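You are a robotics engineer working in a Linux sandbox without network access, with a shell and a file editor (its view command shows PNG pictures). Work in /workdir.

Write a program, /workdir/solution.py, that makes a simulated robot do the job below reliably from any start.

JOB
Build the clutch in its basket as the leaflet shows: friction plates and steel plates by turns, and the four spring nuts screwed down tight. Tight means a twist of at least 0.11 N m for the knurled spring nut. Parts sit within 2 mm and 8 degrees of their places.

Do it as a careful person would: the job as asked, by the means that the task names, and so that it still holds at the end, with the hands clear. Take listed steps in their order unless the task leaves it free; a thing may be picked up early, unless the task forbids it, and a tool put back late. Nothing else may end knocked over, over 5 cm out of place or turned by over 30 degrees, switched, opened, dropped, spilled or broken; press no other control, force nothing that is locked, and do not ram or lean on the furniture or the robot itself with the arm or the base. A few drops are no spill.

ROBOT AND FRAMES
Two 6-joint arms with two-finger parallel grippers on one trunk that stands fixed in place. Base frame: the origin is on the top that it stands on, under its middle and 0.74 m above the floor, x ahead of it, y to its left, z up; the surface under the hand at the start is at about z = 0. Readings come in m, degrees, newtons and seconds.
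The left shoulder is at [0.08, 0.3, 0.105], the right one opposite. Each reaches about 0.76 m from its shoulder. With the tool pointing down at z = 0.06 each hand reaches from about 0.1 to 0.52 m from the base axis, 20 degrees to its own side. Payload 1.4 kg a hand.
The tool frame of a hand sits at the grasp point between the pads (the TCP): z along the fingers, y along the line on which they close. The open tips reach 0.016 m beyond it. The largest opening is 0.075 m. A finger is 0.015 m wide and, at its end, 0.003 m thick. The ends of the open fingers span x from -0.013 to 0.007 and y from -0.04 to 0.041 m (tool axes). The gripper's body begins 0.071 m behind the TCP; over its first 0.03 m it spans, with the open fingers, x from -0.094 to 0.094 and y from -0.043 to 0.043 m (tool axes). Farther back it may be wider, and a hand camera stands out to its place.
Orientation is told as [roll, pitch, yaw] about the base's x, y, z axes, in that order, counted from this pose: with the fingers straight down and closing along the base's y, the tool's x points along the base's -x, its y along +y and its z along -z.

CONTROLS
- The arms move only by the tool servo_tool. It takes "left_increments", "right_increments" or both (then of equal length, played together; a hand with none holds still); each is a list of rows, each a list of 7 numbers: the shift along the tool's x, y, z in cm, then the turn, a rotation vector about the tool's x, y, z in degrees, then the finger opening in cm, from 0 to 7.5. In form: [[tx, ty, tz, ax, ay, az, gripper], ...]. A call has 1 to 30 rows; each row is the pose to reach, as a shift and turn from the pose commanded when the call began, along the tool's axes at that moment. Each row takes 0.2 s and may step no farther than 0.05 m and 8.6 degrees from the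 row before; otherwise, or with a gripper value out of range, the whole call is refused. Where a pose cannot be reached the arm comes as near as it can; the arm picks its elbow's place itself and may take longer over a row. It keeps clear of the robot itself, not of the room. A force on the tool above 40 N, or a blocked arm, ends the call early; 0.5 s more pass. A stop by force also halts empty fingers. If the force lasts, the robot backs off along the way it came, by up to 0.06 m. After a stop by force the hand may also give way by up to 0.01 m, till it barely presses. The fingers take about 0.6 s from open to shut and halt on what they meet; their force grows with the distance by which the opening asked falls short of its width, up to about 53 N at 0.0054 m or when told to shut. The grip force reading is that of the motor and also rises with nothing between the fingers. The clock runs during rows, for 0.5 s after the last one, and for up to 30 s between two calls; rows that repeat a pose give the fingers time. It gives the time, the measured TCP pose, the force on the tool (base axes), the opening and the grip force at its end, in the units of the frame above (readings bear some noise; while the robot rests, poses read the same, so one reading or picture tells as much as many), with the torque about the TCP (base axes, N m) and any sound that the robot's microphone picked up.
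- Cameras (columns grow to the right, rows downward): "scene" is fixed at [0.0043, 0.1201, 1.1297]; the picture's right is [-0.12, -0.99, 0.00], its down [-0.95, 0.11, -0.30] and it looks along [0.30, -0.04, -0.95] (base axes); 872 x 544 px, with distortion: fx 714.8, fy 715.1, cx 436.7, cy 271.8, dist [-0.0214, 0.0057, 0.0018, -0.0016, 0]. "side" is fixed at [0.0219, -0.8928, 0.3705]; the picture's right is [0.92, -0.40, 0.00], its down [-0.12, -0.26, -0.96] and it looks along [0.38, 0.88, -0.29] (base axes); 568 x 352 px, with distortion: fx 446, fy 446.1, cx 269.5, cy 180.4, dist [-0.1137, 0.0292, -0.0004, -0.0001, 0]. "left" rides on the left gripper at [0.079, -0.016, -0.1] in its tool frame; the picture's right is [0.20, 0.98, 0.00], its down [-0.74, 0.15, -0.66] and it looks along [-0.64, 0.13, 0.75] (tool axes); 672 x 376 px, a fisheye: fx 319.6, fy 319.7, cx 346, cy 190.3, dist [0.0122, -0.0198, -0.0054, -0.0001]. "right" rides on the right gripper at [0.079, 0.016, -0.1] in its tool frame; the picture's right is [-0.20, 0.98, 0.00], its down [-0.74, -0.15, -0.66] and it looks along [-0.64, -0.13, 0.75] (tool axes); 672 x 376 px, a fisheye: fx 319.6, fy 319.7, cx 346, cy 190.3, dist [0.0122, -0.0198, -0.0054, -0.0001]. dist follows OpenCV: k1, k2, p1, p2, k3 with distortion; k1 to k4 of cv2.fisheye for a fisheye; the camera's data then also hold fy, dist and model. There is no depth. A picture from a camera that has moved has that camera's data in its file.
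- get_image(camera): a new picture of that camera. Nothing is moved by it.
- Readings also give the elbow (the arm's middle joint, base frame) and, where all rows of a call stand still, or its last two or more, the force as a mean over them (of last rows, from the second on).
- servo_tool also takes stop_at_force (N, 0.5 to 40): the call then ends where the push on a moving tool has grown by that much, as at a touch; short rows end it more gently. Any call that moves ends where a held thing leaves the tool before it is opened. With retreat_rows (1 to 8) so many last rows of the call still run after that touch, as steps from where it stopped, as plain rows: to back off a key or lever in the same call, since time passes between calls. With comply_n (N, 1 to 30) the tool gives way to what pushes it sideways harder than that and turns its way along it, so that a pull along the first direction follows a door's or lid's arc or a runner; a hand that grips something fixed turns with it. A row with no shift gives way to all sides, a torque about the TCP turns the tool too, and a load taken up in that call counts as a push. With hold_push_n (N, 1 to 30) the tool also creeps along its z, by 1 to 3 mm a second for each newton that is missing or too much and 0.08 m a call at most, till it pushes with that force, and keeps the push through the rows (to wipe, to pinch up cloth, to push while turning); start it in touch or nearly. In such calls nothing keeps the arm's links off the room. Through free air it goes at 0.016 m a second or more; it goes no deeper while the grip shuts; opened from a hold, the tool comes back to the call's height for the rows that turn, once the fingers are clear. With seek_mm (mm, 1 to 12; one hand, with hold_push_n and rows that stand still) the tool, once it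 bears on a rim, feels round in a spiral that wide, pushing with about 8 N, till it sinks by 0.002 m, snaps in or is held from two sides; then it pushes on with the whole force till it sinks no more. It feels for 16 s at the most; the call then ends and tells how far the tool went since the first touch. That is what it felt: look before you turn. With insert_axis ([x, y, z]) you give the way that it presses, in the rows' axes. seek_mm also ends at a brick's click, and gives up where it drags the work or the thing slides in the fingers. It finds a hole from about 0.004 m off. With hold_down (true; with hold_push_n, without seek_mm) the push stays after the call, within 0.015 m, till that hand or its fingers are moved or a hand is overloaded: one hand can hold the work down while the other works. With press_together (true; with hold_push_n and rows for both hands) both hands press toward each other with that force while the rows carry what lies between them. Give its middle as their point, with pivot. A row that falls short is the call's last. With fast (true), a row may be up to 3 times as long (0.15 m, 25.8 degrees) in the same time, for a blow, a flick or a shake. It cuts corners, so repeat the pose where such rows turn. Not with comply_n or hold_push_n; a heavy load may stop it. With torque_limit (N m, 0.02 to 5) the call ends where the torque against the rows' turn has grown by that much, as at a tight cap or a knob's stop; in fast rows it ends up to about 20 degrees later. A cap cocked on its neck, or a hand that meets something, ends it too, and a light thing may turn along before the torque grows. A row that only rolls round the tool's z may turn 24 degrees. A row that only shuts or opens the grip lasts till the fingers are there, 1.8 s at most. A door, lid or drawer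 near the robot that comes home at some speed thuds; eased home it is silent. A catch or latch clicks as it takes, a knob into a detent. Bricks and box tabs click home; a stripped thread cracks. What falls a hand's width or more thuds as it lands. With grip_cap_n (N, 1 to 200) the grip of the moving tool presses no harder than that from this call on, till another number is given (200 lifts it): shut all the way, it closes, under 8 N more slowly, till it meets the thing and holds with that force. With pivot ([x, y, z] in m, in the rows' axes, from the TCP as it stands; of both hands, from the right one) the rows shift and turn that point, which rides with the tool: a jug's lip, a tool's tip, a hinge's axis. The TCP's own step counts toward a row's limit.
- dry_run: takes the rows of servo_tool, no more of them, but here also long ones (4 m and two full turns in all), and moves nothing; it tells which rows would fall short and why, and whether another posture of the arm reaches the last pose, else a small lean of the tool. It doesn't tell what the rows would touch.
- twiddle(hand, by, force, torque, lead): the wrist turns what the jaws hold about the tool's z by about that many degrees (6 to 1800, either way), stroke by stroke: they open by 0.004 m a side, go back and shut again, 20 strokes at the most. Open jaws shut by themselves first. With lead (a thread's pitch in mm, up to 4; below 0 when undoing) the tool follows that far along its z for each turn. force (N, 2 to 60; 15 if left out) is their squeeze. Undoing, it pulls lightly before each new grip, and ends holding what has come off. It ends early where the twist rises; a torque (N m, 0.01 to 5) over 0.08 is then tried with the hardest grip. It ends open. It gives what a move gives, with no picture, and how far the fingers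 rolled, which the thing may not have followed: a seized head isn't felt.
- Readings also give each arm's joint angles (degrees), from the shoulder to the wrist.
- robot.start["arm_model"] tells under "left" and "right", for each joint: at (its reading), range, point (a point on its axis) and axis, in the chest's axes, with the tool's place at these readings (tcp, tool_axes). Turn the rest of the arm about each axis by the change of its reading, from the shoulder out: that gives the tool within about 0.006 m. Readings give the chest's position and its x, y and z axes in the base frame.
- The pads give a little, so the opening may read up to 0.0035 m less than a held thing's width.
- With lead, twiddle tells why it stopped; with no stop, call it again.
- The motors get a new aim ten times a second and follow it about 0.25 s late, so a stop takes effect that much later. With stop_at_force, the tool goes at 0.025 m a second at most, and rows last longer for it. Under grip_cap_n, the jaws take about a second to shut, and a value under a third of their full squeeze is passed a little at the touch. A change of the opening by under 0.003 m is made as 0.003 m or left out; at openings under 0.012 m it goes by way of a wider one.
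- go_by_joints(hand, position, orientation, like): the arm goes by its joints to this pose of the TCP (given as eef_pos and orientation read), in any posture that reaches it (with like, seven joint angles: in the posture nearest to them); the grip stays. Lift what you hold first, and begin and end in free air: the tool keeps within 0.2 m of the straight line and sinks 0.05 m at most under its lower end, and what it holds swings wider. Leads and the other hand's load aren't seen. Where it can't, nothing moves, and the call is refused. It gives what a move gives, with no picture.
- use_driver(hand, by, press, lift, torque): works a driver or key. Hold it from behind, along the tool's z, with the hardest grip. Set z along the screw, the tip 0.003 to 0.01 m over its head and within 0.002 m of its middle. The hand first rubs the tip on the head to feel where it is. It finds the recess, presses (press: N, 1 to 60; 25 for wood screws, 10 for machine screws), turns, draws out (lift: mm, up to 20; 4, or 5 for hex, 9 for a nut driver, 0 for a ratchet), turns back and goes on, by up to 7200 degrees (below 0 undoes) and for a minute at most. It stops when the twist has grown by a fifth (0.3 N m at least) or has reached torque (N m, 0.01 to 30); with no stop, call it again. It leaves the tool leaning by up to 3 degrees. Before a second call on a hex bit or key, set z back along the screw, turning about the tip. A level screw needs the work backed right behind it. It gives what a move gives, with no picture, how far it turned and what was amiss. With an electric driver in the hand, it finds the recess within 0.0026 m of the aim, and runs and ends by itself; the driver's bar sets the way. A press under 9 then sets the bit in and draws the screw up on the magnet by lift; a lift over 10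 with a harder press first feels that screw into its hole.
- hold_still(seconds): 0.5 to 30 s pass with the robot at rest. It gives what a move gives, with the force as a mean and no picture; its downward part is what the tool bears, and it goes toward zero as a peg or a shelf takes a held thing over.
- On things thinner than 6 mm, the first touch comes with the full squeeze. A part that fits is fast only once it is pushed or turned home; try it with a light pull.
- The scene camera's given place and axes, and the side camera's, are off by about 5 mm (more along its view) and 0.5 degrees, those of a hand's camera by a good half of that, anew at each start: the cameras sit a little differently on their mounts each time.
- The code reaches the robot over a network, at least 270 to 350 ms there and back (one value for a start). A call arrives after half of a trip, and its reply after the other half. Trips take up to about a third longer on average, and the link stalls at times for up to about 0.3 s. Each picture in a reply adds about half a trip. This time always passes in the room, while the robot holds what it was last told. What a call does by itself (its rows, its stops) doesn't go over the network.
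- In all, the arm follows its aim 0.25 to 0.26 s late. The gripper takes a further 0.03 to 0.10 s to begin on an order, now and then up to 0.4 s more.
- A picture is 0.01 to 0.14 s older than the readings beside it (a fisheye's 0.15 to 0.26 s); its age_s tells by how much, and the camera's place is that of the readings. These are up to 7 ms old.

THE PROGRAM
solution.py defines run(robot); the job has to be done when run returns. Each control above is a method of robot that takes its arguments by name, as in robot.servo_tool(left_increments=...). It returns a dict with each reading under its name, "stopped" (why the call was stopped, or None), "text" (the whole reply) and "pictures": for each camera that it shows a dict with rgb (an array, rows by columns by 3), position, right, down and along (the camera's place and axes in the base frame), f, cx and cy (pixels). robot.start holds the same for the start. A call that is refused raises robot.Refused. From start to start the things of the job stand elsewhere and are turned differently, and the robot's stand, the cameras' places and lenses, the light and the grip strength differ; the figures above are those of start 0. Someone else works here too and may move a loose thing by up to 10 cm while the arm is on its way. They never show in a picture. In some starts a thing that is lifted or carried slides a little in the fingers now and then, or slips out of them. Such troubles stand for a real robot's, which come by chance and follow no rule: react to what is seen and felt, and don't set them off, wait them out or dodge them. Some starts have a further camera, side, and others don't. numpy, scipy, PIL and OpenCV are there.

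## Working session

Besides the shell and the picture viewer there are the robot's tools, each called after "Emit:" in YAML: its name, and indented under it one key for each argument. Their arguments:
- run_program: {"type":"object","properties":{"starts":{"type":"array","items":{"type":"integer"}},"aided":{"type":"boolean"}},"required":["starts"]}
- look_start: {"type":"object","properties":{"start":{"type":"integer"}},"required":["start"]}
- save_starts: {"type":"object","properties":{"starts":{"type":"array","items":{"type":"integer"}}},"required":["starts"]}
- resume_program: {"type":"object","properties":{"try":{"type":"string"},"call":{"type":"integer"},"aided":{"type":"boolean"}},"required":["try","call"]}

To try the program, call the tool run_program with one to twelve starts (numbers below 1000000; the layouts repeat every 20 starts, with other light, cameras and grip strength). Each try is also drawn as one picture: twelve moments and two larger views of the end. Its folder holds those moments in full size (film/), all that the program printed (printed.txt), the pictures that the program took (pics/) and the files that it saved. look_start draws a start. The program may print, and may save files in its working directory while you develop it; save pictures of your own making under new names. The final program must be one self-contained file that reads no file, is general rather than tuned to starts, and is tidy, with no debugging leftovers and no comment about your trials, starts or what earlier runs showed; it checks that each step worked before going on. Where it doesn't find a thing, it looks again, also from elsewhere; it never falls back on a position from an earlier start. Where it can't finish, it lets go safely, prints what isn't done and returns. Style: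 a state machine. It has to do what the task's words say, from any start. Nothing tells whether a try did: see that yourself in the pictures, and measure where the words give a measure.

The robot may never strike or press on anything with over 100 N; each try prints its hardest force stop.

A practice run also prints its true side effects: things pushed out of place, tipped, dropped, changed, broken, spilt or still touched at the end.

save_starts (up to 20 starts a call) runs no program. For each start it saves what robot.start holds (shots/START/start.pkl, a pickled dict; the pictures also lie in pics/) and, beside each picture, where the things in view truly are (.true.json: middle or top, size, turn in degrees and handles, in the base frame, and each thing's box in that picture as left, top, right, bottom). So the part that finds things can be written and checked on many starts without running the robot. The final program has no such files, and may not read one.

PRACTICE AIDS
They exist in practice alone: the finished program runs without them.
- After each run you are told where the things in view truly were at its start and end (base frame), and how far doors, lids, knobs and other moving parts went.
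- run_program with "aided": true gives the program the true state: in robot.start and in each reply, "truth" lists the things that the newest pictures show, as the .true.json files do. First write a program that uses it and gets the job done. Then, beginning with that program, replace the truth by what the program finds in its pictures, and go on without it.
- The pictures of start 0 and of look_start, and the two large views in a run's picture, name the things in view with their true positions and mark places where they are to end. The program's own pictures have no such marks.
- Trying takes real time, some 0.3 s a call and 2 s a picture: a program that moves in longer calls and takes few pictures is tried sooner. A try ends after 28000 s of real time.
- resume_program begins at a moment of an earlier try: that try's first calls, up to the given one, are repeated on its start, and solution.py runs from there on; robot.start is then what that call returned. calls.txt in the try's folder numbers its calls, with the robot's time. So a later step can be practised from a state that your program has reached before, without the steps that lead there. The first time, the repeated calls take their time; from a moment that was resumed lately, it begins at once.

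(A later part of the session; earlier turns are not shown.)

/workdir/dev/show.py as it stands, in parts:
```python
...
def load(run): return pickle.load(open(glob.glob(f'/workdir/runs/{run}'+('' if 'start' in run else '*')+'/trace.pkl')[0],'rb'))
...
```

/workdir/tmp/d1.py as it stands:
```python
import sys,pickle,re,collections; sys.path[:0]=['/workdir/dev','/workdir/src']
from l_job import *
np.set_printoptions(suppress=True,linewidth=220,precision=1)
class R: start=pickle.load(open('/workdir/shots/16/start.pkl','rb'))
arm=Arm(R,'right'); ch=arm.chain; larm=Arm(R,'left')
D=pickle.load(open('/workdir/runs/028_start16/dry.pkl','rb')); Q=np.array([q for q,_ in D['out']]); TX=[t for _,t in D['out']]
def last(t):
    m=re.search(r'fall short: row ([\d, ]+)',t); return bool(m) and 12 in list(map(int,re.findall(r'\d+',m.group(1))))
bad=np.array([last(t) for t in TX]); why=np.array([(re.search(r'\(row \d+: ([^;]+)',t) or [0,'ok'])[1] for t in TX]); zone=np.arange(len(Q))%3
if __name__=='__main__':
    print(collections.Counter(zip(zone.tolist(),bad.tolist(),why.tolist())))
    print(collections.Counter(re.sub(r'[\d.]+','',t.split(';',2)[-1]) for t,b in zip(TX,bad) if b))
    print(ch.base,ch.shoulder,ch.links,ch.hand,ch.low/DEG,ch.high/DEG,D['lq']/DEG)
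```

Emit:
run_program:
  starts: [113,103,116,31,35,53,36,50,37,100,109,114]

```text
start 113: the program ran to its end; ended at 4386 s after 2038 calls; force stops 0; side effects: none; picture: runs/035_start113/film.png
truly, at the start (base frame, m): clutch basket middle [0.324, 0.012, 0.035], turned -91.0 degrees; hub spacer middle [0.476, 0.125, 0.012], turned -148.0 degrees; clutch hub middle [0.47, 0.01, 0.032], turned -90.0 degrees; friction plate middle [0.295, 0.404, 0.019], turned -93.0 degrees; steel plate middle [0.249, -0.218, 0.018], turned -88.0 degrees; friction plate middle [0.287, 0.26, 0.019], turned -93.0 degrees; steel plate middle [0.253, -0.362, 0.018], turned -88.0 degrees; friction plate middle [0.439, 0.396, 0.019], turned -93.0 degrees; steel plate middle [0.393, -0.214, 0.018], turned -88.0 degrees; friction plate middle [0.431, 0.253, 0.019], turned -93.0 degrees; red pressure plate middle [0.397, -0.358, 0.029], turned -88.0 degrees; lifter bearing middle [0.172, -0.124, 0.012], turned 113.0 degrees; lifter pin middle [0.496, -0.075, 0.013], turned 129.0 degrees; clutch spring middle [0.172, 0.134, 0.011], turned -158.0 degrees; clutch spring middle [0.21, 0.05, 0.011], turned -81.0 degrees; clutch spring middle [0.331, 0.16, 0.02], turned -93.0 degrees
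truly, at the end (base frame, m): clutch basket middle [0.324, 0.012, 0.035], turned -91.0 degrees; clutch hub middle [0.323, 0.012, 0.072], turned -93.0 degrees; friction plate middle [0.323, 0.011, 0.046], turned -91.0 degrees; steel plate middle [0.323, 0.012, 0.048], turned 178.0 degrees; friction plate middle [0.323, 0.011, 0.051], turned -91.0 degrees; steel plate middle [0.323, 0.012, 0.059], turned -2.0 degrees; friction plate middle [0.323, 0.011, 0.061], turned -91.0 degrees; steel plate middle [0.323, 0.012, 0.053], turned -2.0 degrees; friction plate middle [0.324, 0.011, 0.056], turned -91.0 degrees; red pressure plate middle [0.323, 0.012, 0.075], turned -2.0 degrees; lifter bearing middle [0.323, 0.012, 0.087], turned -33.0 degrees; lifter pin middle [0.323, 0.012, 0.093], turned 19.0 degrees; clutch spring middle [0.345, 0.031, 0.082], turned -86.0 degrees; clutch spring middle [0.302, -0.008, 0.082], turned -34.0 degrees; clutch spring middle [0.304, 0.033, 0.082], turned -2.0 degrees; knurled spring nut middle [0.302, -0.008, 0.101], turned -122.0 degrees
inspect: no spacer at [481. 117.  14.]
pick: the left arm stopped short: stopped in row 9 (left hand): the held thing left the tool; the commanded pose is now the measured one
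align: the right arm stopped short: stopped in row 4 (right hand): the held thing left the tool; the commanded pose is now the measured one
inspect: no bearing at [501. -93.  14.]
pick: the right arm stopped short: out of reach or blocked
inspect: no nut at [150. -43.  14.]
inspect: no nut at [150. -43.  14.]
screw: the nut is not on its stud
The clutch is built and its four nuts are tight.
t 4386 cpu 238

start 103: the program ran to its end; ended at 3893 s after 1776 calls; force stops 0; side effects: none; picture: runs/035_start103/film.png
truly, at the start (base frame, m): clutch basket middle [0.324, -0.036, 0.035], turned -90.0 degrees; hub spacer middle [0.643, 0.227, 0.004], turned -5.0 degrees; clutch hub middle [0.469, -0.047, 0.032], turned -90.0 degrees; friction plate middle [0.284, 0.342, 0.019], turned -95.0 degrees; steel plate middle [0.285, -0.268, 0.018], turned -94.0 degrees; friction plate middle [0.271, 0.199, 0.019], turned -95.0 degrees; steel plate middle [0.274, -0.412, 0.018], turned -94.0 degrees; friction plate middle [0.427, 0.33, 0.019], turned -95.0 degrees; steel plate middle [0.429, -0.279, 0.018], turned -94.0 degrees; friction plate middle [0.415, 0.186, 0.019], turned -95.0 degrees; red pressure plate middle [0.417, -0.395, 0.029], turned 165.0 degrees; lifter bearing middle [0.127, -0.2, 0.006], turned 16.0 degrees; lifter pin middle [0.199, -0.112, 0.013], turned 38.0 degrees; clutch spring middle [0.128, 0.171, 0.011], turned 22.0 degrees; clutch spring middle [0.276, 0.087, 0.02], turned 83.0 degrees; clutch spring middle [0.324, 0.081, 0.02], turned 72.0 degrees
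truly, at the end (base frame, m): clutch basket middle [0.324, -0.036, 0.035], turned -90.0 degrees; hub spacer middle [0.324, -0.035, 0.036], turned -81.0 degrees; clutch hub middle [0.324, -0.036, 0.072], turned -93.0 degrees; friction plate middle [0.324, -0.036, 0.046], turned -30.0 degrees; steel plate middle [0.324, -0.036, 0.053], turned 179.0 degrees; friction plate middle [0.324, -0.036, 0.051], turned 90.0 degrees; steel plate middle [0.324, -0.036, 0.048], turned 179.0 degrees; friction plate middle [0.324, -0.036, 0.056], turned -90.0 degrees; steel plate middle [0.324, -0.036, 0.059], turned 178.0 degrees; friction plate middle [0.324, -0.036, 0.061], turned 90.0 degrees; red pressure plate middle [0.323, -0.036, 0.075], turned -93.0 degrees; lifter bearing middle [0.323, -0.036, 0.087], turned 43.0 degrees; lifter pin middle [0.323, -0.036, 0.093], turned 33.0 degrees; clutch spring middle [0.345, -0.017, 0.082], turned 56.0 degrees; clutch spring middle [0.343, -0.057, 0.082], turned 22.0 degrees; clutch spring middle [0.302, -0.055, 0.082], turned -34.0 degrees
screw: the nut is not on its stud
The clutch is built and its four nuts are tight.
t 3893 cpu 211

start 116: the program ran to its end; ended at 8128 s after 1565 calls; force stops 0; side effects: none; picture: runs/035_start116/film.png
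truly, at the start (base frame, m): clutch basket middle [0.265, 0.075, 0.035], turned -93.0 degrees; hub spacer middle [0.133, 0.243, 0.004], turned -18.0 degrees; clutch hub middle [0.463, 0.088, 0.032], turned -90.0 degrees; friction plate middle [0.283, 0.44, 0.019], turned -90.0 degrees; steel plate middle [0.262, -0.211, 0.018], turned -86.0 degrees; friction plate middle [0.283, 0.296, 0.019], turned -90.0 degrees; steel plate middle [0.271, -0.355, 0.018], turned -86.0 degrees; friction plate middle [0.427, 0.44, 0.019], turned -90.0 degrees; steel plate middle [0.406, -0.202, 0.018], turned -86.0 degrees; friction plate middle [0.427, 0.296, 0.019], turned -90.0 degrees; red pressure plate middle [0.388, -0.367, 0.028], turned -143.0 degrees; lifter bearing middle [0.612, -0.221, 0.006], turned -106.0 degrees; lifter pin middle [0.46, -0.09, 0.022], turned -33.0 degrees; clutch spring middle [0.057, 0.1, 0.011], turned -20.0 degrees; clutch spring middle [0.158, 0.177, 0.011], turned 81.0 degrees; clutch spring middle [0.341, 0.188, 0.02], turned 17.0 degrees
truly, at the end (base frame, m): clutch basket middle [0.265, 0.075, 0.035], turned -93.0 degrees; hub spacer middle [0.133, 0.243, 0.004], turned -18.0 degrees; clutch hub middle [0.463, 0.088, 0.032], turned -90.0 degrees; friction plate middle [0.283, 0.44, 0.019], turned -90.0 degrees; steel plate middle [0.262, -0.211, 0.018], turned -86.0 degrees; friction plate middle [0.283, 0.296, 0.019], turned -90.0 degrees; steel plate middle [0.271, -0.355, 0.018], turned -86.0 degrees; friction plate middle [0.427, 0.44, 0.019], turned -90.0 degrees; steel plate middle [0.406, -0.202, 0.018], turned -86.0 degrees; friction plate middle [0.427, 0.296, 0.019], turned -90.0 degrees; red pressure plate middle [0.388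, -0.367, 0.028], turned -143.0 degrees; lifter bearing middle [0.612, -0.221, 0.006], turned -106.0 degrees; lifter pin middle [0.46, -0.09, 0.022], turned -33.0 degrees; clutch spring middle [0.057, 0.1, 0.011], turned -20.0 degrees; clutch spring middle [0.158, 0.177, 0.011], turned 81.0 degrees; clutch spring middle [0.341, 0.188, 0.02], turned 17.0 degrees
plan: no way to grasp the spacer
plan: no way to grasp the spacer
plan: no way to grasp the spacer
plan: no way to grasp the spacer
plan: no way to grasp the spacer
plan: no way to grasp the spacer
plan: no way to grasp the spacer
plan: no way to grasp the spacer
plan: no way to grasp the spacer
plan: no way to grasp the spacer
plan: no way to grasp the spacer
plan: no way to grasp the spacer
plan: no way to grasp the spacer
plan: no way to grasp the spacer
plan: no way to grasp the spacer
plan: no way to grasp the spacer
plan: no way to grasp the spacer
Not done: spacer, hub, friction plate, steel plate, friction plate, steel plate, friction plate, steel plate, friction plate, pressure plate, bearing, pin, spring, spring, spring, spring, nut, nut, nut, nut
t 7693 cpu 6871

start 31: the program ran to its end; ended at 3593 s after 1527 calls; force stops 0; side effects: spring nut is still touched; picture: runs/035_start31/film.png
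truly, at the start (base frame, m): clutch basket middle [0.257, 0.002, 0.035], turned -89.0 degrees; hub spacer middle [0.131, 0.033, 0.004], turned -16.0 degrees; clutch hub middle [0.41, -0.008, 0.032], turned -90.0 degrees; friction plate middle [0.219, 0.422, 0.019], turned -90.0 degrees; steel plate middle [0.223, -0.25, 0.018], turned -95.0 degrees; friction plate middle [0.218, 0.278, 0.019], turned -90.0 degrees; steel plate middle [0.21, -0.394, 0.018], turned -95.0 degrees; friction plate middle [0.363, 0.421, 0.019], turned -90.0 degrees; steel plate middle [0.366, -0.263, 0.018], turned -95.0 degrees; friction plate middle [0.362, 0.277, 0.019], turned -90.0 degrees; red pressure plate middle [0.414, -0.369, 0.024], turned 89.0 degrees; lifter bearing middle [0.38, -0.169, 0.015], turned 81.0 degrees; lifter pin middle [0.414, -0.472, 0.022], turned 66.0 degrees; clutch spring middle [0.107, 0.175, 0.011], turned -171.0 degrees; clutch spring middle [0.114, 0.094, 0.011], turned -159.0 degrees; clutch spring middle [0.266, 0.18, 0.02], turned -90.0 degrees
truly, at the end (base frame, m): clutch basket middle [0.257, 0.002, 0.035], turned -89.0 degrees; hub spacer middle [0.257, 0.003, 0.036], turned -19.0 degrees; clutch hub middle [0.257, 0.002, 0.072], turned 88.0 degrees; friction plate middle [0.257, 0.002, 0.056], turned 91.0 degrees; steel plate middle [0.257, 0.002, 0.059], turned -180.0 degrees; friction plate middle [0.257, 0.002, 0.061], turned 91.0 degrees; steel plate middle [0.257, 0.002, 0.053], turned -180.0 degrees; friction plate middle [0.257, 0.002, 0.051], turned -89.0 degrees; steel plate middle [0.257, 0.002, 0.048], turned -180.0 degrees; friction plate middle [0.257, 0.002, 0.046], turned -89.0 degrees; red pressure plate middle [0.257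, 0.002, 0.075], turned 180.0 degrees; lifter bearing middle [0.257, 0.002, 0.087], turned -99.0 degrees; lifter pin middle [0.257, 0.003, 0.093], turned 137.0 degrees; clutch spring middle [0.277, 0.022, 0.082], turned 156.0 degrees; clutch spring middle [0.277, -0.018, 0.082], turned -59.0 degrees; clutch spring middle [0.236, -0.017, 0.082], turned 166.0 degrees
plan: no way to grasp the nut
pick: the right arm stopped short: out of reach or blocked
recover: the right arm stopped short: out of reach or blocked
recover: the right arm stopped short: out of reach or blocked
recover: the right arm stopped short: out of reach or blocked
recover: the right arm stopped short: out of reach or blocked
recover: the right arm stopped short: out of reach or blocked
recover: the right arm stopped short: out of reach or blocked
recover: the right arm finds no way to [ 113. -202.   44.]
recover: the right arm finds no way to [ 113. -202.   44.]
recover: the right arm finds no way to [ 113. -202.   44.]
recover: the right arm finds no way to [ 113. -202.   44.]
recover: the right arm finds no way to [ 113. -202.   44.]
recover: the right arm finds no way to [ 113. -202.   44.]
recover: row 6 steps farther than a row can; nothing moved
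recover: the right arm stopped short: out of reach or blocked
recover: the right arm finds no way to [ 113. -202.   44.]
Not done: nut
give_up: the right arm finds no way to [ 113. -202.   44.]
t 3591 cpu 409

start 35: the program ran to its end; ended at 4224 s after 1870 calls; force stops 0; side effects: none; picture: runs/035_start35/film.png
truly, at the start (base frame, m): clutch basket middle [0.286, 0.057, 0.035], turned -91.0 degrees; hub spacer middle [0.642, 0.358, 0.004], turned -69.0 degrees; clutch hub middle [0.464, 0.096, 0.032], turned -95.0 degrees; friction plate middle [0.283, 0.44, 0.019], turned -90.0 degrees; steel plate middle [0.283, -0.177, 0.018], turned -90.0 degrees; friction plate middle [0.283, 0.296, 0.019], turned -90.0 degrees; steel plate middle [0.283, -0.321, 0.018], turned -90.0 degrees; friction plate middle [0.427, 0.44, 0.019], turned -90.0 degrees; steel plate middle [0.427, -0.177, 0.018], turned -90.0 degrees; friction plate middle [0.427, 0.296, 0.019], turned -90.0 degrees; red pressure plate middle [0.429, -0.274, 0.03], turned 0.0 degrees; lifter bearing middle [0.545, -0.29, 0.006], turned -133.0 degrees; lifter pin middle [0.442, -0.024, 0.013], turned 81.0 degrees; clutch spring middle [0.074, 0.163, 0.011], turned 112.0 degrees; clutch spring middle [0.286, 0.198, 0.02], turned -90.0 degrees; clutch spring middle [0.332, 0.198, 0.02], turned -90.0 degrees
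truly, at the end (base frame, m): clutch basket middle [0.286, 0.057, 0.035], turned -91.0 degrees; hub spacer middle [0.286, 0.057, 0.036], turned -144.0 degrees; clutch hub middle [0.286, 0.057, 0.072], turned -89.0 degrees; friction plate middle [0.286, 0.057, 0.046], turned -92.0 degrees; steel plate middle [0.286, 0.057, 0.048], turned -177.0 degrees; friction plate middle [0.286, 0.057, 0.051], turned 88.0 degrees; steel plate middle [0.286, 0.057, 0.053], turned -177.0 degrees; friction plate middle [0.286, 0.057, 0.061], turned -92.0 degrees; steel plate middle [0.286, 0.057, 0.059], turned -177.0 degrees; friction plate middle [0.286, 0.057, 0.056], turned -92.0 degrees; red pressure plate middle [0.286, 0.057, 0.075], turned -88.0 degrees; lifter bearing middle [0.285, 0.057, 0.087], turned 148.0 degrees; lifter pin middle [0.285, 0.057, 0.093], turned 61.0 degrees; clutch spring middle [0.305, 0.078, 0.082], turned -148.0 degrees; clutch spring middle [0.266, 0.037, 0.082], turned -101.0 degrees; clutch spring middle [0.265, 0.077, 0.082], turned -163.0 degrees
pick: the right arm stopped short: out of reach or blocked
inspect: no spring at [ 70. 164.  14.]
plan: no way to grasp the spring
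screw: the left arm stopped short in a turn
The clutch is built and its four nuts are tight.
t 4223 cpu 255

start 53: the program ran to its end; ended at 4800 s after 2030 calls; force stops 0; side effects: none; picture: runs/035_start53/film.png
truly, at the start (base frame, m): clutch basket middle [0.324, 0.012, 0.035], turned -91.0 degrees; hub spacer middle [0.476, 0.125, 0.012], turned -148.0 degrees; clutch hub middle [0.47, 0.01, 0.032], turned -90.0 degrees; friction plate middle [0.295, 0.404, 0.019], turned -93.0 degrees; steel plate middle [0.249, -0.218, 0.018], turned -88.0 degrees; friction plate middle [0.287, 0.26, 0.019], turned -93.0 degrees; steel plate middle [0.253, -0.362, 0.018], turned -88.0 degrees; friction plate middle [0.439, 0.396, 0.019], turned -93.0 degrees; steel plate middle [0.393, -0.214, 0.018], turned -88.0 degrees; friction plate middle [0.431, 0.253, 0.019], turned -93.0 degrees; red pressure plate middle [0.397, -0.358, 0.029], turned -88.0 degrees; lifter bearing middle [0.172, -0.124, 0.012], turned 113.0 degrees; lifter pin middle [0.496, -0.075, 0.013], turned 129.0 degrees; clutch spring middle [0.172, 0.134, 0.011], turned -158.0 degrees; clutch spring middle [0.21, 0.05, 0.011], turned -81.0 degrees; clutch spring middle [0.331, 0.16, 0.02], turned -93.0 degrees
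truly, at the end (base frame, m): clutch basket middle [0.324, 0.012, 0.035], turned -91.0 degrees; clutch hub middle [0.323, 0.012, 0.072], turned -96.0 degrees; friction plate middle [0.324, 0.011, 0.046], turned -92.0 degrees; steel plate middle [0.323, 0.012, 0.053], turned 176.0 degrees; friction plate middle [0.324, 0.011, 0.051], turned -92.0 degrees; steel plate middle [0.323, 0.012, 0.059], turned 176.0 degrees; friction plate middle [0.324, 0.011, 0.061], turned -92.0 degrees; steel plate middle [0.323, 0.012, 0.048], turned 176.0 degrees; friction plate middle [0.324, 0.011, 0.056], turned -92.0 degrees; red pressure plate middle [0.323, 0.012, 0.075], turned -5.0 degrees; lifter bearing middle [0.323, 0.012, 0.087], turned -37.0 degrees; lifter pin middle [0.323, 0.012, 0.093], turned 14.0 degrees; clutch spring middle [0.345, 0.03, 0.082], turned -73.0 degrees; clutch spring middle [0.305, 0.034, 0.082], turned -43.0 degrees; clutch spring middle [0.301, -0.007, 0.082], turned 23.0 degrees; knurled spring nut middle [0.305, 0.034, 0.101], turned -61.0 degrees
pick: the left arm stopped short: out of reach or blocked
plan: no way to grasp the spacer
align: the spring could not be lined up
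pick: the right arm stopped short: out of reach or blocked
align: the spring could not be lined up
The clutch is built and its four nuts are tight.
t 4799 cpu 475

start 36: the program ran to its end; ended at 8241 s after 1553 calls; force stops 0; side effects: none; picture: runs/035_start36/film.png
truly, at the start (base frame, m): clutch basket middle [0.265, 0.075, 0.035], turned -93.0 degrees; hub spacer middle [0.133, 0.243, 0.004], turned -18.0 degrees; clutch hub middle [0.463, 0.088, 0.032], turned -90.0 degrees; friction plate middle [0.283, 0.44, 0.019], turned -90.0 degrees; steel plate middle [0.262, -0.211, 0.018], turned -86.0 degrees; friction plate middle [0.283, 0.296, 0.019], turned -90.0 degrees; steel plate middle [0.271, -0.355, 0.018], turned -86.0 degrees; friction plate middle [0.427, 0.44, 0.019], turned -90.0 degrees; steel plate middle [0.406, -0.202, 0.018], turned -86.0 degrees; friction plate middle [0.427, 0.296, 0.019], turned -90.0 degrees; red pressure plate middle [0.388, -0.367, 0.028], turned -143.0 degrees; lifter bearing middle [0.612, -0.221, 0.006], turned -106.0 degrees; lifter pin middle [0.46, -0.09, 0.022], turned -33.0 degrees; clutch spring middle [0.057, 0.1, 0.011], turned -20.0 degrees; clutch spring middle [0.158, 0.177, 0.011], turned 81.0 degrees; clutch spring middle [0.341, 0.188, 0.02], turned 17.0 degrees
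truly, at the end (base frame, m): clutch basket middle [0.265, 0.075, 0.035], turned -93.0 degrees; hub spacer middle [0.133, 0.243, 0.004], turned -18.0 degrees; clutch hub middle [0.463, 0.088, 0.032], turned -90.0 degrees; friction plate middle [0.283, 0.44, 0.019], turned -90.0 degrees; steel plate middle [0.262, -0.211, 0.018], turned -86.0 degrees; friction plate middle [0.283, 0.296, 0.019], turned -90.0 degrees; steel plate middle [0.271, -0.355, 0.018], turned -86.0 degrees; friction plate middle [0.427, 0.44, 0.019], turned -90.0 degrees; steel plate middle [0.406, -0.202, 0.018], turned -86.0 degrees; friction plate middle [0.427, 0.296, 0.019], turned -90.0 degrees; red pressure plate middle [0.388, -0.367, 0.028], turned -143.0 degrees; lifter bearing middle [0.612, -0.221, 0.006], turned -106.0 degrees; lifter pin middle [0.46, -0.09, 0.022], turned -33.0 degrees; clutch spring middle [0.057, 0.1, 0.011], turned -20.0 degrees; clutch spring middle [0.158, 0.177, 0.011], turned 81.0 degrees; clutch spring middle [0.341, 0.188, 0.02], turned 17.0 degrees
plan: no way to grasp the spacer
plan: no way to grasp the spacer
plan: no way to grasp the spacer
plan: no way to grasp the spacer
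plan: no way to grasp the spacer
plan: no way to grasp the spacer
plan: no way to grasp the spacer
plan: no way to grasp the spacer
plan: no way to grasp the spacer
plan: no way to grasp the spacer
plan: no way to grasp the spacer
plan: no way to grasp the spacer
plan: no way to grasp the spacer
plan: no way to grasp the spacer
plan: no way to grasp the spacer
plan: no way to grasp the spacer
plan: no way to grasp the spacer
Not done: spacer, hub, friction plate, steel plate, friction plate, steel plate, friction plate, steel plate, friction plate, pressure plate, bearing, pin, spring, spring, spring, spring, nut, nut, nut, nut
t 7854 cpu 7000

start 50: the program ran to its end; ended at 3608 s after 1617 calls; force stops 0; side effects: none; picture: runs/035_start50/film.png
truly, at the start (base frame, m): clutch basket middle [0.278, 0.067, 0.035], turned 9.0 degrees; hub spacer middle [0.454, 0.167, 0.004], turned -80.0 degrees; clutch hub middle [0.462, 0.055, 0.032], turned -93.0 degrees; friction plate middle [0.282, 0.492, 0.019], turned -97.0 degrees; steel plate middle [0.283, -0.177, 0.018], turned -90.0 degrees; friction plate middle [0.265, 0.349, 0.019], turned -97.0 degrees; steel plate middle [0.283, -0.321, 0.018], turned -90.0 degrees; friction plate middle [0.425, 0.475, 0.019], turned -97.0 degrees; steel plate middle [0.427, -0.177, 0.018], turned -90.0 degrees; friction plate middle [0.408, 0.332, 0.019], turned -97.0 degrees; red pressure plate middle [0.436, -0.366, 0.026], turned -142.0 degrees; lifter bearing middle [0.563, -0.236, 0.006], turned 7.0 degrees; lifter pin middle [0.449, -0.262, 0.022], turned 27.0 degrees; clutch spring middle [0.166, 0.251, 0.008], turned -99.0 degrees; clutch spring middle [0.256, 0.251, 0.02], turned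 -97.0 degrees; clutch spring middle [0.302, 0.246, 0.02], turned -97.0 degrees
truly, at the end (base frame, m): clutch basket middle [0.278, 0.067, 0.035], turned 9.0 degrees; hub spacer middle [0.278, 0.067, 0.036], turned 22.0 degrees; clutch hub middle [0.278, 0.067, 0.072], turned 97.0 degrees; friction plate middle [0.278, 0.067, 0.046], turned -171.0 degrees; steel plate middle [0.278, 0.067, 0.048], turned 99.0 degrees; friction plate middle [0.278, 0.067, 0.051], turned 9.0 degrees; steel plate middle [0.278, 0.067, 0.053], turned 99.0 degrees; friction plate middle [0.278, 0.067, 0.061], turned -171.0 degrees; steel plate middle [0.278, 0.067, 0.059], turned -81.0 degrees; friction plate middle [0.278, 0.067, 0.056], turned -171.0 degrees; red pressure plate middle [0.278, 0.067, 0.075], turned -81.0 degrees; lifter bearing middle [0.278, 0.067, 0.087], turned 65.0 degrees; lifter pin middle [0.278, 0.067, 0.093], turned -96.0 degrees; clutch spring middle [0.26, 0.045, 0.082], turned -143.0 degrees; clutch spring middle [0.255, 0.084, 0.082], turned -77.0 degrees; clutch spring middle [0.295, 0.09, 0.082], turned -147.0 degrees
The clutch is built and its four nuts are tight.
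t 3608 cpu 181

start 37: the program ran to its end; ended at 3810 s after 1687 calls; force stops 0; side effects: none; picture: runs/035_start37/film.png
truly, at the start (base frame, m): clutch basket middle [0.31, 0.06, 0.035], turned -90.0 degrees; hub spacer middle [0.616, 0.347, 0.004], turned -36.0 degrees; clutch hub middle [0.464, 0.073, 0.032], turned -88.0 degrees; friction plate middle [0.278, 0.476, 0.019], turned -95.0 degrees; steel plate middle [0.283, -0.177, 0.018], turned -90.0 degrees; friction plate middle [0.267, 0.332, 0.019], turned -95.0 degrees; steel plate middle [0.283, -0.321, 0.018], turned -90.0 degrees; friction plate middle [0.422, 0.464, 0.019], turned -95.0 degrees; steel plate middle [0.427, -0.177, 0.018], turned -90.0 degrees; friction plate middle [0.41, 0.321, 0.019], turned -95.0 degrees; red pressure plate middle [0.402, -0.327, 0.029], turned 95.0 degrees; lifter bearing middle [0.476, -0.025, 0.006], turned -118.0 degrees; lifter pin middle [0.24, -0.08, 0.022], turned 171.0 degrees; clutch spring middle [0.06, 0.093, 0.011], turned -147.0 degrees; clutch spring middle [0.247, 0.19, 0.008], turned 175.0 degrees; clutch spring middle [0.308, 0.231, 0.02], turned -95.0 degrees
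truly, at the end (base frame, m): clutch basket middle [0.31, 0.06, 0.035], turned -90.0 degrees; clutch hub middle [0.31, 0.06, 0.072], turned -91.0 degrees; friction plate middle [0.31, 0.06, 0.046], turned -89.0 degrees; steel plate middle [0.31, 0.06, 0.048], turned -179.0 degrees; friction plate middle [0.31, 0.06, 0.056], turned 91.0 degrees; steel plate middle [0.31, 0.06, 0.053], turned 0.0 degrees; friction plate middle [0.31, 0.06, 0.061], turned -89.0 degrees; steel plate middle [0.31, 0.06, 0.059], turned -179.0 degrees; red pressure plate middle [0.309, 0.06, 0.075], turned -91.0 degrees; lifter bearing middle [0.309, 0.06, 0.087], turned -104.0 degrees; lifter pin middle [0.309, 0.059, 0.093], turned -175.0 degrees; clutch spring middle [0.33, 0.039, 0.082], turned 149.0 degrees; clutch spring middle [0.331, 0.08, 0.082], turned 170.0 degrees; clutch spring middle [0.289, 0.081, 0.082], turned -60.0 degrees; clutch spring middle [0.289, 0.04, 0.082], turned -150.0 degrees; knurled spring nut middle [0.29, 0.081, 0.101], turned 140.0 degrees
The clutch is built and its four nuts are tight.
t 3809 cpu 202

start 100: the program ran to its end; ended at 3793 s after 1713 calls; force stops 0; side effects: none; picture: runs/035_start100/film.png
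truly, at the start (base frame, m): clutch basket middle [0.31, 0.06, 0.035], turned -90.0 degrees; hub spacer middle [0.568, 0.337, 0.004], turned 127.0 degrees; clutch hub middle [0.466, 0.07, 0.032], turned -87.0 degrees; friction plate middle [0.286, 0.476, 0.019], turned -92.0 degrees; steel plate middle [0.296, -0.182, 0.018], turned -89.0 degrees; friction plate middle [0.28, 0.332, 0.019], turned -92.0 degrees; steel plate middle [0.298, -0.326, 0.018], turned -89.0 degrees; friction plate middle [0.43, 0.471, 0.019], turned -92.0 degrees; steel plate middle [0.44, -0.18, 0.018], turned -89.0 degrees; friction plate middle [0.424, 0.327, 0.019], turned -92.0 degrees; red pressure plate middle [0.441, -0.401, 0.021], turned -87.0 degrees; lifter bearing middle [0.497, -0.023, 0.006], turned -103.0 degrees; lifter pin middle [0.322, -0.05, 0.013], turned -128.0 degrees; clutch spring middle [0.224, 0.222, 0.02], turned -34.0 degrees; clutch spring middle [0.203, 0.059, 0.011], turned 91.0 degrees; clutch spring middle [0.315, 0.21, 0.02], turned -26.0 degrees
truly, at the end (base frame, m): clutch basket middle [0.31, 0.06, 0.035], turned -90.0 degrees; hub spacer middle [0.31, 0.06, 0.036], turned -162.0 degrees; clutch hub middle [0.31, 0.06, 0.072], turned -93.0 degrees; friction plate middle [0.31, 0.06, 0.051], turned -90.0 degrees; steel plate middle [0.31, 0.06, 0.048], turned 179.0 degrees; friction plate middle [0.31, 0.06, 0.046], turned -90.0 degrees; steel plate middle [0.31, 0.06, 0.053], turned -1.0 degrees; friction plate middle [0.31, 0.06, 0.061], turned -90.0 degrees; steel plate middle [0.31, 0.06, 0.059], turned -1.0 degrees; friction plate middle [0.31, 0.06, 0.056], turned -90.0 degrees; red pressure plate middle [0.31, 0.06, 0.075], turned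 88.0 degrees; lifter bearing middle [0.31, 0.06, 0.087], turned 62.0 degrees; lifter pin middle [0.31, 0.06, 0.093], turned 101.0 degrees; clutch spring middle [0.331, 0.08, 0.082], turned 148.0 degrees; clutch spring middle [0.289, 0.041, 0.082], turned 90.0 degrees; clutch spring middle [0.291, 0.081, 0.082], turned 28.0 degrees
pick: the left arm stopped short: stopped in row 8 (left hand): the held thing left the tool; the commanded pose is now the measured one
pick: the left arm stopped short: stopped in row 9 (left hand): the held thing left the tool; the commanded pose is now the measured one
pick: the right arm stopped short: stopped in row 10 (right hand): the held thing left the tool; the commanded pose is now the measured one
screw: the nut is not on its stud
The clutch is built and its four nuts are tight.
t 3793 cpu 199

start 109: the program ran to its end; ended at 2903 s after 1362 calls; force stops 0; side effects: none; picture: runs/035_start109/film.png
truly, at the start (base frame, m): clutch basket middle [0.291, 0.058, 0.035], turned -90.0 degrees; hub spacer middle [0.444, 0.143, 0.004], turned 94.0 degrees; clutch hub middle [0.47, 0.06, 0.032], turned -90.0 degrees; friction plate middle [0.283, 0.44, 0.019], turned -90.0 degrees; steel plate middle [0.282, -0.212, 0.018], turned -94.0 degrees; friction plate middle [0.283, 0.296, 0.019], turned -90.0 degrees; steel plate middle [0.273, -0.356, 0.018], turned -94.0 degrees; friction plate middle [0.427, 0.44, 0.019], turned -90.0 degrees; steel plate middle [0.426, -0.223, 0.018], turned -94.0 degrees; friction plate middle [0.427, 0.296, 0.019], turned -90.0 degrees; red pressure plate middle [0.478, -0.355, 0.026], turned 179.0 degrees; lifter bearing middle [0.393, -0.368, 0.015], turned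 -8.0 degrees; lifter pin middle [0.492, -0.02, 0.013], turned -160.0 degrees; clutch spring middle [0.199, 0.249, 0.011], turned -32.0 degrees; clutch spring middle [0.278, 0.152, 0.008], turned -178.0 degrees; clutch spring middle [0.182, 0.11, 0.011], turned 22.0 degrees
truly, at the end (base frame, m): clutch basket middle [0.291, 0.058, 0.035], turned -90.0 degrees; clutch hub middle [0.291, 0.057, 0.072], turned -90.0 degrees; friction plate middle [0.291, 0.057, 0.046], turned -90.0 degrees; steel plate middle [0.291, 0.057, 0.048], turned 180.0 degrees; friction plate middle [0.291, 0.057, 0.051], turned 90.0 degrees; steel plate middle [0.291, 0.057, 0.053], turned 180.0 degrees; friction plate middle [0.291, 0.057, 0.061], turned -90.0 degrees; steel plate middle [0.291, 0.057, 0.059], turned 180.0 degrees; friction plate middle [0.291, 0.057, 0.056], turned -90.0 degrees; red pressure plate middle [0.292, 0.057, 0.075], turned -91.0 degrees; lifter bearing middle [0.292, 0.057, 0.087], turned -83.0 degrees; lifter pin middle [0.292, 0.057, 0.093], turned -135.0 degrees; clutch spring middle [0.312, 0.077, 0.082], turned 134.0 degrees; clutch spring middle [0.272, 0.078, 0.082], turned 99.0 degrees; clutch spring middle [0.271, 0.037, 0.082], turned 4.0 degrees; clutch spring middle [0.311, 0.037, 0.082], turned -43.0 degrees
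screw: the nut is not on its stud
screw: the nut is not on its stud
screw: the nut is not on its stud
screw: the nut is not on its stud
screw: the nut is not on its stud
screw: the nut is not on its stud
screw: the nut is not on its stud
screw: the nut is not on its stud
screw: the nut is not on its stud
Not done: nut, nut
t 2903 cpu 166

start 114: the program ran to its end; ended at 3941 s after 1718 calls; force stops 0; side effects: none; picture: runs/035_start114/film.png
truly, at the start (base frame, m): clutch basket middle [0.265, 0.013, 0.035], turned -91.0 degrees; hub spacer middle [0.405, 0.102, 0.004], turned -121.0 degrees; clutch hub middle [0.42, 0.01, 0.032], turned -90.0 degrees; friction plate middle [0.253, 0.396, 0.019], turned -91.0 degrees; steel plate middle [0.229, -0.255, 0.018], turned -87.0 degrees; friction plate middle [0.25, 0.252, 0.019], turned -91.0 degrees; steel plate middle [0.238, -0.399, 0.018], turned -87.0 degrees; friction plate middle [0.397, 0.392, 0.019], turned -91.0 degrees; steel plate middle [0.373, -0.247, 0.018], turned -87.0 degrees; friction plate middle [0.394, 0.248, 0.019], turned -91.0 degrees; red pressure plate middle [0.418, -0.365, 0.027], turned -52.0 degrees; lifter bearing middle [0.433, -0.115, 0.012], turned 175.0 degrees; lifter pin middle [0.39, -0.081, 0.013], turned 159.0 degrees; clutch spring middle [0.105, 0.101, 0.011], turned -25.0 degrees; clutch spring middle [0.264, 0.129, 0.02], turned -68.0 degrees; clutch spring middle [0.296, 0.152, 0.02], turned -91.0 degrees
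truly, at the end (base frame, m): clutch basket middle [0.265, 0.013, 0.035], turned -91.0 degrees; hub spacer middle [0.265, 0.013, 0.036], turned 87.0 degrees; clutch hub middle [0.265, 0.013, 0.072], turned 86.0 degrees; friction plate middle [0.265, 0.013, 0.046], turned 89.0 degrees; steel plate middle [0.265, 0.013, 0.059], turned 178.0 degrees; steel plate middle [0.265, 0.013, 0.053], turned 178.0 degrees; friction plate middle [0.265, 0.013, 0.061], turned -91.0 degrees; steel plate middle [0.265, 0.013, 0.048], turned 178.0 degrees; friction plate middle [0.265, 0.013, 0.051], turned -91.0 degrees; red pressure plate middle [0.265, 0.013, 0.075], turned -2.0 degrees; lifter bearing middle [0.265, 0.013, 0.087], turned -153.0 degrees; lifter pin middle [0.264, 0.013, 0.093], turned -180.0 degrees; clutch spring middle [0.286, 0.032, 0.082], turned -139.0 degrees; clutch spring middle [0.243, -0.006, 0.082], turned 87.0 degrees; clutch spring middle [0.284, -0.008, 0.082], turned 3.0 degrees; knurled spring nut middle [0.287, 0.032, 0.101], turned -102.0 degrees
lower: the bearing does not go in
lower: the bearing does not go in
lower: the spring does not go in
The clutch is built and its four nuts are tight.
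t 3941 cpu 199
```

```bash
cd /workdir; sed -n 3,24p runs/035_start36/trace.txt | cut -c1-200; echo; grep -n "choose nut #20" runs/035_start31/trace.txt | head -2; awk '/choose nut #20/{f=1} f' runs/035_start31/trace.txt | grep -v basket | cut -c1-170 | uniq | awk '/dry\]/{d++; if(d>3) next} {print}' | head -32
```

```text
92 t158 choose spacer #1
92 t158 inspect 
    v20 spacer 0.00 at [139.5 237.3  14. ] tilt 0
    v20 spacer 0.71 at [138.9 239.    3.1] tilt 0
102 t188 plan 
    [106 dry] left hand would fall short: row 13, 14, 15, 16, 17 (row 13: the arm would meet the robot's body; short by 0.041 m and 7.
    [107 dry] right hand would fall short: row 13, 14, 15, 16, 17 (row 13: the arm would meet the robot's body; short by 0.03 m and 3.
    [108 dry] left hand would fall short: row 13, 14, 15, 16, 17 (row 13: the arm would meet the robot's body; short by 0.034 m and 6.
    [109 dry] left hand would fall short: row 13, 14, 15, 16, 17 (row 13: the arm would meet the robot's body; short by 0.032 m and 7.
    [110 dry] left hand would fall short: row 12, 13, 14, 15, 16, 17 (row 12: the arm would meet the robot's body; short by 0.008 m an
    [111 dry] left hand would fall short: row 13, 14, 15, 16, 17 (row 13: the arm would meet the robot's body; short by 0.01 m and 2.0
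    [112 dry] left hand would fall short: row 12, 13, 14, 15, 16, 17 (row 12: the arm would meet the robot's body; short by 0.009 m an
    [113 dry] left hand would fall short: row 13, 14, 15, 16, 17 (row 13: the arm would meet the robot's body; short by 0.022 m and 4.
    [114 dry] left hand would fall short: row 13, 14, 15, 16, 17 (row 13: the arm would meet the robot's body; short by 0.023 m and 5.
    [116 dry] left hand would fall short: row 16 (row 16: the arm would meet the robot's body; short by 0.004 m and 0.0 degrees; anoth
    [118 dry] left hand would fall short: row 16 (row 16: the arm would meet the robot's body; short by 0.004 m and 0.0 degrees; anoth
    [120 dry] left hand would fall short: row 16 (row 16: the arm would meet the robot's body; short by 0.004 m and 0.0 degrees; anoth
    [122 dry] left hand would fall short: row 16 (row 16: the arm would meet the robot's body; short by 0.004 m and 0.0 degrees; anoth
    [124 dry] left hand would fall short: row 16 (row 16: the arm would meet the robot's body; short by 0.004 m and 0.0 degrees; anoth
    [126 dry] left hand would fall short: row 16 (row 16: the arm would meet the robot's body; short by 0.004 m and 0.0 degrees; anoth
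    [128 dry] left hand would fall short: row 16 (row 16: the arm would meet the robot's body; short by 0.004 m and 0.0 degrees; anoth
    [130 dry] left hand would fall short: row 16 (row 16: the arm would meet the robot's body; short by 0.004 m and 0.0 degrees; anoth

849:1351 t3117 choose nut #20
883:1410 t3160 choose nut #20
1351 t3117 choose nut #20
1351 t3117 inspect 
    v216 nut 0.00 at [ 116.4 -201.9   14. ] tilt 0
    [1357 dry] left hand would fall short: row 6, 7, 8, 9, 10, 11, 12, 13, 14, 15, 16, 17 (row 6: the arm would meet the robot's body; 
    v216 nut 0.71 at [ 116.7 -204.9    7.2] tilt 1
1361 t3137 plan 
    [1362 dry] left hand would fall short: row 7, 8, 9, 10, 11, 12, 13, 14, 15, 16, 17 (row 7: the arm would meet the robot's body; sho
    [1363 dry] left hand would fall short: row 7, 8, 9, 10, 11, 12, 13, 14, 15, 16, 17 (row 7: the arm would meet the robot's body; sho
  TROUBLE no way to grasp the nut
1409 t3160 recover 
1409 t3160 survey 
1410 t3160 choose nut #20
1410 t3160 inspect 
    v219 nut 0.00 at [ 116.4 -201.8   14. ] tilt 0
    v219 nut 0.72 at [ 116.8 -204.7    6.9] tilt 1
1420 t3390 plan 
    right final cost 5.0 at [ 116.8 -204.7    6. ] tilt 0 lean 20/20 goal z 107 gap 6 held [-4. -0. 12.] 28s
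1433 t3434 pick 
    v221 nut 0.59 n79 d [-2.3  2.9  0.1] [ 0.1  0.2 -0. ]
    arrive 2 [-0.9  0.1  0.4]
  TROUBLE the right arm stopped short: out of reach or blocked
1444 t3460 recover 
  TROUBLE the right arm stopped short: out of reach or blocked
1446 t3462 recover 
  TROUBLE the right arm stopped short: out of reach or blocked
1453 t3474 recover 
  TROUBLE the right arm stopped short: out of reach or blocked
1459 t3487 recover 
  TROUBLE the right arm stopped short: out of reach or blocked
1466 t3504 recover 
  TROUBLE the right arm stopped short: out of reach or blocked
1472 t3517 recover 
```

```bash
cd /workdir; python3 -c "
import json,glob
import pickle
s=pickle.load(open('shots/116/start.pkl','rb'))
import numpy as np
np.set_printoptions(suppress=True,precision=3)
m=s['arm_model']['left']
for k in ('at','range','point','axis'): print(k,np.array(m[k]).tolist())
"; cat tmp/d4.py | head -30
```

```text
at [0.49, 25.36, 0.0, 75.78, 80.66, 89.61, 0.52]
range [[-148.0, 173.0], [-88.0, 118.0], [0.0, 0.0], [2.0, 175.0], [-88.0, 88.0], [2.0, 178.0], [-118.0, 118.0]]
point [[0.06, 0.3, -0.0409], [0.08, 0.2998, 0.0], [0.08, 0.2998, 0.0], [0.1931, 0.2988, 0.2386], [0.445, 0.2967, 0.2502], [0.4822, 0.2964, 0.175], [0.4416, 0.2965, 0.1409]]
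axis [[0.0, 0.0, -1.0], [0.0085, 1.0, 0.0], [0.0, 0.0, 0.0], [0.0085, 1.0, 0.0], [0.0085, 1.0, 0.0], [0.9995, -0.0085, -0.0313], [0.0313, 0.0066, 0.9995]]
from d1 import *
from scipy.optimize import minimize
T,J,A=ch.pose(Q,axes=True)
class A_: chain=ch
stand=stands([arm,larm])
pts,slack=hand_cloud(75.); W=carry(T,pts)
g=gaps([stand],W,60,slack)[1]
cur=np.isfinite(awkwardness(arm,T,90))&(g>1.8); ok=np.isfinite(arm.strain(T))
for z in range(3):
    k=(zone==z)&ok; print('current zone',z,'good kept %.2f bad let in %.2f'%(cur[k&~bad].mean(),cur[k&bad].mean()),(k&~bad).sum(),(k&bad).sum())
def segd(X_,a,b):
    d=b-a; t=np.clip(((X_-a)*d).sum(-1)/(d*d).sum(-1),0,1); return norm(X_-a-t[...,None]*d)
cam=carry(T,np.array([[85,0,-100.]]))[:,0]; wrist=J[:,4]
def box(P,c,h): d=np.abs(P-c)-h; return norm(np.maximum(d,0))+np.minimum(d.max(-1),0)
def cyl(P,c,r,top):
    d=np.stack([norm(P[...,:2]-c)-r,P[...,2]-top],-1); return norm(np.maximum(d,0))+np.minimum(d.max(-1),0)
def feats(p):
    F={}
    F['plate']=np.minimum(*[(box(W,np.array([60,s*300,0]),np.array([p[0],p[1],p[2]]))-slack).min(1) for s in (1,-1)])
    F['column']=np.minimum(*[(cyl(W,np.array([60,s*300]),p[3],p[4])-slack).min(1) for s in (1,-1)])
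    F['otherup']=(cyl(W,np.array([60,300]),p[5],400)-slack).min(1)
    F['mast']=(cyl(W,np.zeros(2),p[6],p[7])-slack).min(1)
    F['back']=W[...,0].min(1)-p[8]
    F['camup']=segd(cam,J[:,1],J[:,2])-p[9]
    F['wrist']=norm((wrist-ch.base)[:,:2])-p[10]
    F['bodyup']=(segd(W,J[:,None,1],J[:,None,2])-slack).min(1)-p[11]
    F['mast2']=(cyl(W,np.array([p[12],0]),p[13],700)-slack).min(1)
    return F
def loss(p):
    m=np.array(list(feats(p).values())); m=-3*np.log(np.exp(-np.clip(m,-60,90)/3).sum(0))
```

```bash
cd /workdir/tmp; cat d1.py | head -20; sed -n 31,60p d4.py; timeout 550 python3 d4.py; grep -ho "row [0-9]*: [^;]*;" ../runs/035*/trace.txt | sed 's/row [0-9]*: //' | sort | uniq -c | sort -rn | head; ls *.py | tr '\n' ' '
```

```text
import sys,pickle,re,collections; sys.path[:0]=['/workdir/dev','/workdir/src']
from l_job import *
np.set_printoptions(suppress=True,linewidth=220,precision=1)
class R: start=pickle.load(open('/workdir/shots/16/start.pkl','rb'))
arm=Arm(R,'right'); ch=arm.chain; larm=Arm(R,'left')
D=pickle.load(open('/workdir/runs/028_start16/dry.pkl','rb')); Q=np.array([q for q,_ in D['out']]); TX=[t for _,t in D['out']]
def last(t):
    m=re.search(r'fall short: row ([\d, ]+)',t); return bool(m) and 12 in list(map(int,re.findall(r'\d+',m.group(1))))
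bad=np.array([last(t) for t in TX]); why=np.array([(re.search(r'\(row \d+: ([^;]+)',t) or [0,'ok'])[1] for t in TX]); zone=np.arange(len(Q))%3
if __name__=='__main__':
    print(collections.Counter(zip(zone.tolist(),bad.tolist(),why.tolist())))
    print(collections.Counter(re.sub(r'[\d.]+','',t.split(';',2)[-1]) for t,b in zip(TX,bad) if b))
    print(ch.base,ch.shoulder,ch.links,ch.hand,ch.low/DEG,ch.high/DEG,D['lq']/DEG)
    return np.logaddexp(0,np.where(bad,m,-m)/4).mean()
p=np.array([45,110,15,55,130,45,55,100,-30,55,110,30,-20,30.])
r=minimize(loss,p,method='L-BFGS-B',options=dict(eps=.5,maxiter=40)); p=r.x; print(p,r.fun)
F=feats(p); M=np.array(list(F.values())); m=M.min(0)
for z in range(3):
    k=zone==z; print(z,'good kept %.2f bad let in %.2f'%((m[k&~bad]>0).mean(),(m[k&bad]>0).mean()),collections.Counter(np.array(list(F))[M.argmin(0)[k&bad&(m<0)]].tolist()), np.percentile(m[k&bad],[90,95,99]))
current zone 0 good kept 0.83 bad let in 0.06 360 431
current zone 1 good kept 0.82 bad let in 0.07 433 358
current zone 2 good kept 0.93 bad let in 0.08 422 257
[  36.5  107.2   53.3   53.1   94.    31.1   44.    74.2 -103.1   50.6   35.1   15.8  -23.3    9.8] 0.2131644714443594
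0 good kept 0.91 bad let in 0.08 Counter({'column': 207, 'plate': 122, 'camup': 32, 'bodyup': 17, 'back': 11, 'mast': 10, 'wrist': 1, 'mast2': 1}) [-2.3  4.2 17.1]
1 good kept 0.90 bad let in 0.12 Counter({'mast': 213, 'plate': 36, 'mast2': 36, 'back': 28, 'column': 4, 'camup': 1}) [0.7 4.6 9.7]
2 good kept 0.95 bad let in 0.07 Counter({'plate': 188, 'column': 55, 'otherup': 30, 'mast': 24, 'back': 9, 'mast2': 3}) [-2.4  2.3  8.2]
    932 the arm would meet the robot's body;
     57 joint 4 at its end (1 is at the shoulder);
c1.py cfg.py d1.py d2.py d3.py d4.py e.py e0.py e1.py ed.py g1.py g2.py g3.py g4.py g5.py g6.py g7.py kin.py m1.py mont.py p.py p1.py p2.py sc.py self.py self2.py self3.py t.py t2.py t3.py t4.py t5.py t6.py t7.py t8.py t9.py x.py 
```

```bash
cd /workdir; grep -E "^(1439|144[0-9]|145[0-2]) " runs/035_start31/moves.txt | sed 's/ F \[.*LAG/ LAG/' | cut -c1-190; grep -E "^14(4[2-5]) |^144[2-5]:" runs/035_start31/calls.txt | cut -c1-260; grep -h "stopped short: out" -B3 runs/035_start{113,35,53}/trace.txt | cut -c1-140 | grep -v "^--"
```

```text
1439 t3450.2 pick servo r r5 g3.16 [ 116.9 -211.4   37. ] [0.5, 23.3, 5.2] w 31.3 ff 0 LAG [ 3.9 -0.2  1.7] q [-0.7  0.1 -0.8  0.3 -0.2  0.7] sag [-0.3  0.1 -0.1 -0.   0.   0.2]
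1440 t3452.6 pick servo r r7 g3.16 [ 111.4 -211.7   25.8] [0.1, 24.0, 5.0] w 31.3 ff 0 LAG [ 0.7  0.7 -1.1] q [-0.4  0.6 -0.  -0.3  0.4  0.3] sag [-0.3  0.1 -0.1 -0.   0.   0.2]
1441 t3454.0 pick servo r r2 g2.16 [ 110.9 -211.7   25.6] [0.2, 24.3, 5.1] w 21.3 ff 0 LAG [ 1.2  0.7 -0.9] q [-0.4  0.3 -0.  -0.3  0.2  0.2] sag [-0.3  0.1 -0.1 -0.   0.   0.2]
1442 t3455.9 pick servo r r4 g0.00 [ 110.7 -211.6   25.6] [0.1, 24.3, 5.2] w 18.9 ff 57 LAG [ 1.4  0.6 -0.9] q [-0.5  0.3 -0.  -0.4  0.3  0.2] sag [-0.3  0.1 -0.1 -0.   0.   0.2]
1443 t3457.4 pick servo r r10 g0.00 [ 111.3 -211.    33. ] [0.4, 24.0, 5.5] w 18.9 ff 57 LAG [ 2.  -0.5 29.3] q [-0.6 -3.6 -4.6  7.9 -0.1  0.3] sag [-0.3  0.1 -0.1 -0.   0.   0.2]
1444 t3459.6 pick servo r r6 g0.00 [ 112.5 -210.8   28.5] [0.1, 24.1, 4.9] w 18.9 ff 57 LAG [-2.  -2.1 -4.5] q [-0.2  0.8  0.9 -1.  -0.1  0.1] sag [-0.3  0.1 -0.1 -0.   0.   0.2]
1445 t3461.3 recover servo r r9 g0.00 [ 114.6 -209.6   43.5] [0.4, 23.5, 4.9] w 18.9 ff 57 LAG [ 0.5 -1.  16.8] q [-0.4 -2.  -2.5  4.5 -0.   0.5] sag [-0.3  0.1 -0.1 -0.   0.   0.2]
1446 t3462.4 recover servo r r7 g0.00 [ 114.7 -209.6   43.5] [0.4, 23.5, 4.9] w 18.9 ff 56 LAG [ -3.   -2.1 -16.5] q [-0.1  2.8  2.5 -4.1  0.   0.4] sag [-0.3  0.1 -0.1 -0.   0.   0.2]
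1447 t3465.1 recover servo r r9 g0.00 [ 116.8 -210.2   74.6] [1.0, 22.8, 5.1] w 18.9 ff 57 LAG [0.3 0.7 0.7] q [ 0.2  0.2 -0.3  0.2 -0.  -0.2] sag [-0.3  0.1 -0.1 -0.   0.   0.2]
1448 t3466.2 recover go_by r r0 g0.00 [ 116.9 -210.1   74.6] [1.0, 22.8, 5.2] w 18.9 ff 57 F [0.8, 0.4, 0.4] M [-0.02, 0.01, 0.0] 
1450 t3468.3 recover servo r r4 g0.00 [ 117.  -210.2   93.6] [1.0, 22.9, 5.1] w 18.9 ff 57 LAG [1.  0.6 2.2] q [ 0.1 -0.2 -0.6  0.4 -0.1 -0. ] sag [ 0.1  0.4 -0.  -0.   0.  -0.2]
1451 t3470.2 recover servo r r5 g0.00 [ 112.5 -211.8   99.2] [0.2, 23.8, 5.2] w 18.9 ff 56 LAG [-2.7 -2.3  0.8] q [-0.  -0.4  0.3  0.5 -0.2  0.1] sag [ 0.1  0.4 -0.  -0.   0.  -0.2]
1452 t3471.9 recover servo r r8 g0.00 [ 110.5 -212.    75.5] [-0.4, 25.0, 5.1] w 18.9 ff 57 LAG [ -2.    0.7 -16.8] q [ 0.1  1.7  3.  -4.4  0.4 -0.3] sag [ 0.1  0.4 -0.  -0.   0.  -0.2]
1442 3455.9 s servo_tool
1443 3457.4 s servo_tool
1444 3459.6 s servo_tool
1445 3461.3 s servo_tool
    right final cost 0.2 at [173.7 133.7  10.3] tilt 0 lean 10/10 goal z 83 gap 6 held [-0. -0. 10.] 1s
877 t1658 pick 
    v149 spring 0.72 n102 d [ 1.2 -0.6  0.1] [ 0.8  1.2 -0. ]
  TROUBLE the right arm stopped short: out of reach or blocked
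    right final cost 0.6 at [ 69.6 163.4  10.3] tilt 0 lean 20/20 goal z 83 gap 6 held [ 2. -0. 10.] 8s
796 t1550 pick 
    v138 spring 0.58 n97 d [-1.1 -1.2 -0. ] [-0.2  1.4  0. ]
  TROUBLE the right arm stopped short: out of reach or blocked
    left final cost 1.4 at [479.9 115.2  12.1] tilt 33 lean 17/25 goal z 37 gap 6 held [ 2. -0. 13.] 8s
106 t178 pick 
    v22 spacer 0.51 n98 d [ 0.5  1.1 -0.2] [-0.   1.6  0. ]
  TROUBLE the left arm stopped short: out of reach or blocked
    right final cost 0.1 at [174.1 132.6  10.3] tilt 0 lean 10/10 goal z 83 gap 6 held [-0. -0. 10.] 1s
924 t1970 pick 
    v143 spring 0.70 n102 d [-0.  -0.1  0.2] [ 1.4  1.5 -0. ]
  TROUBLE the right arm stopped short: out of reach or blocked
```

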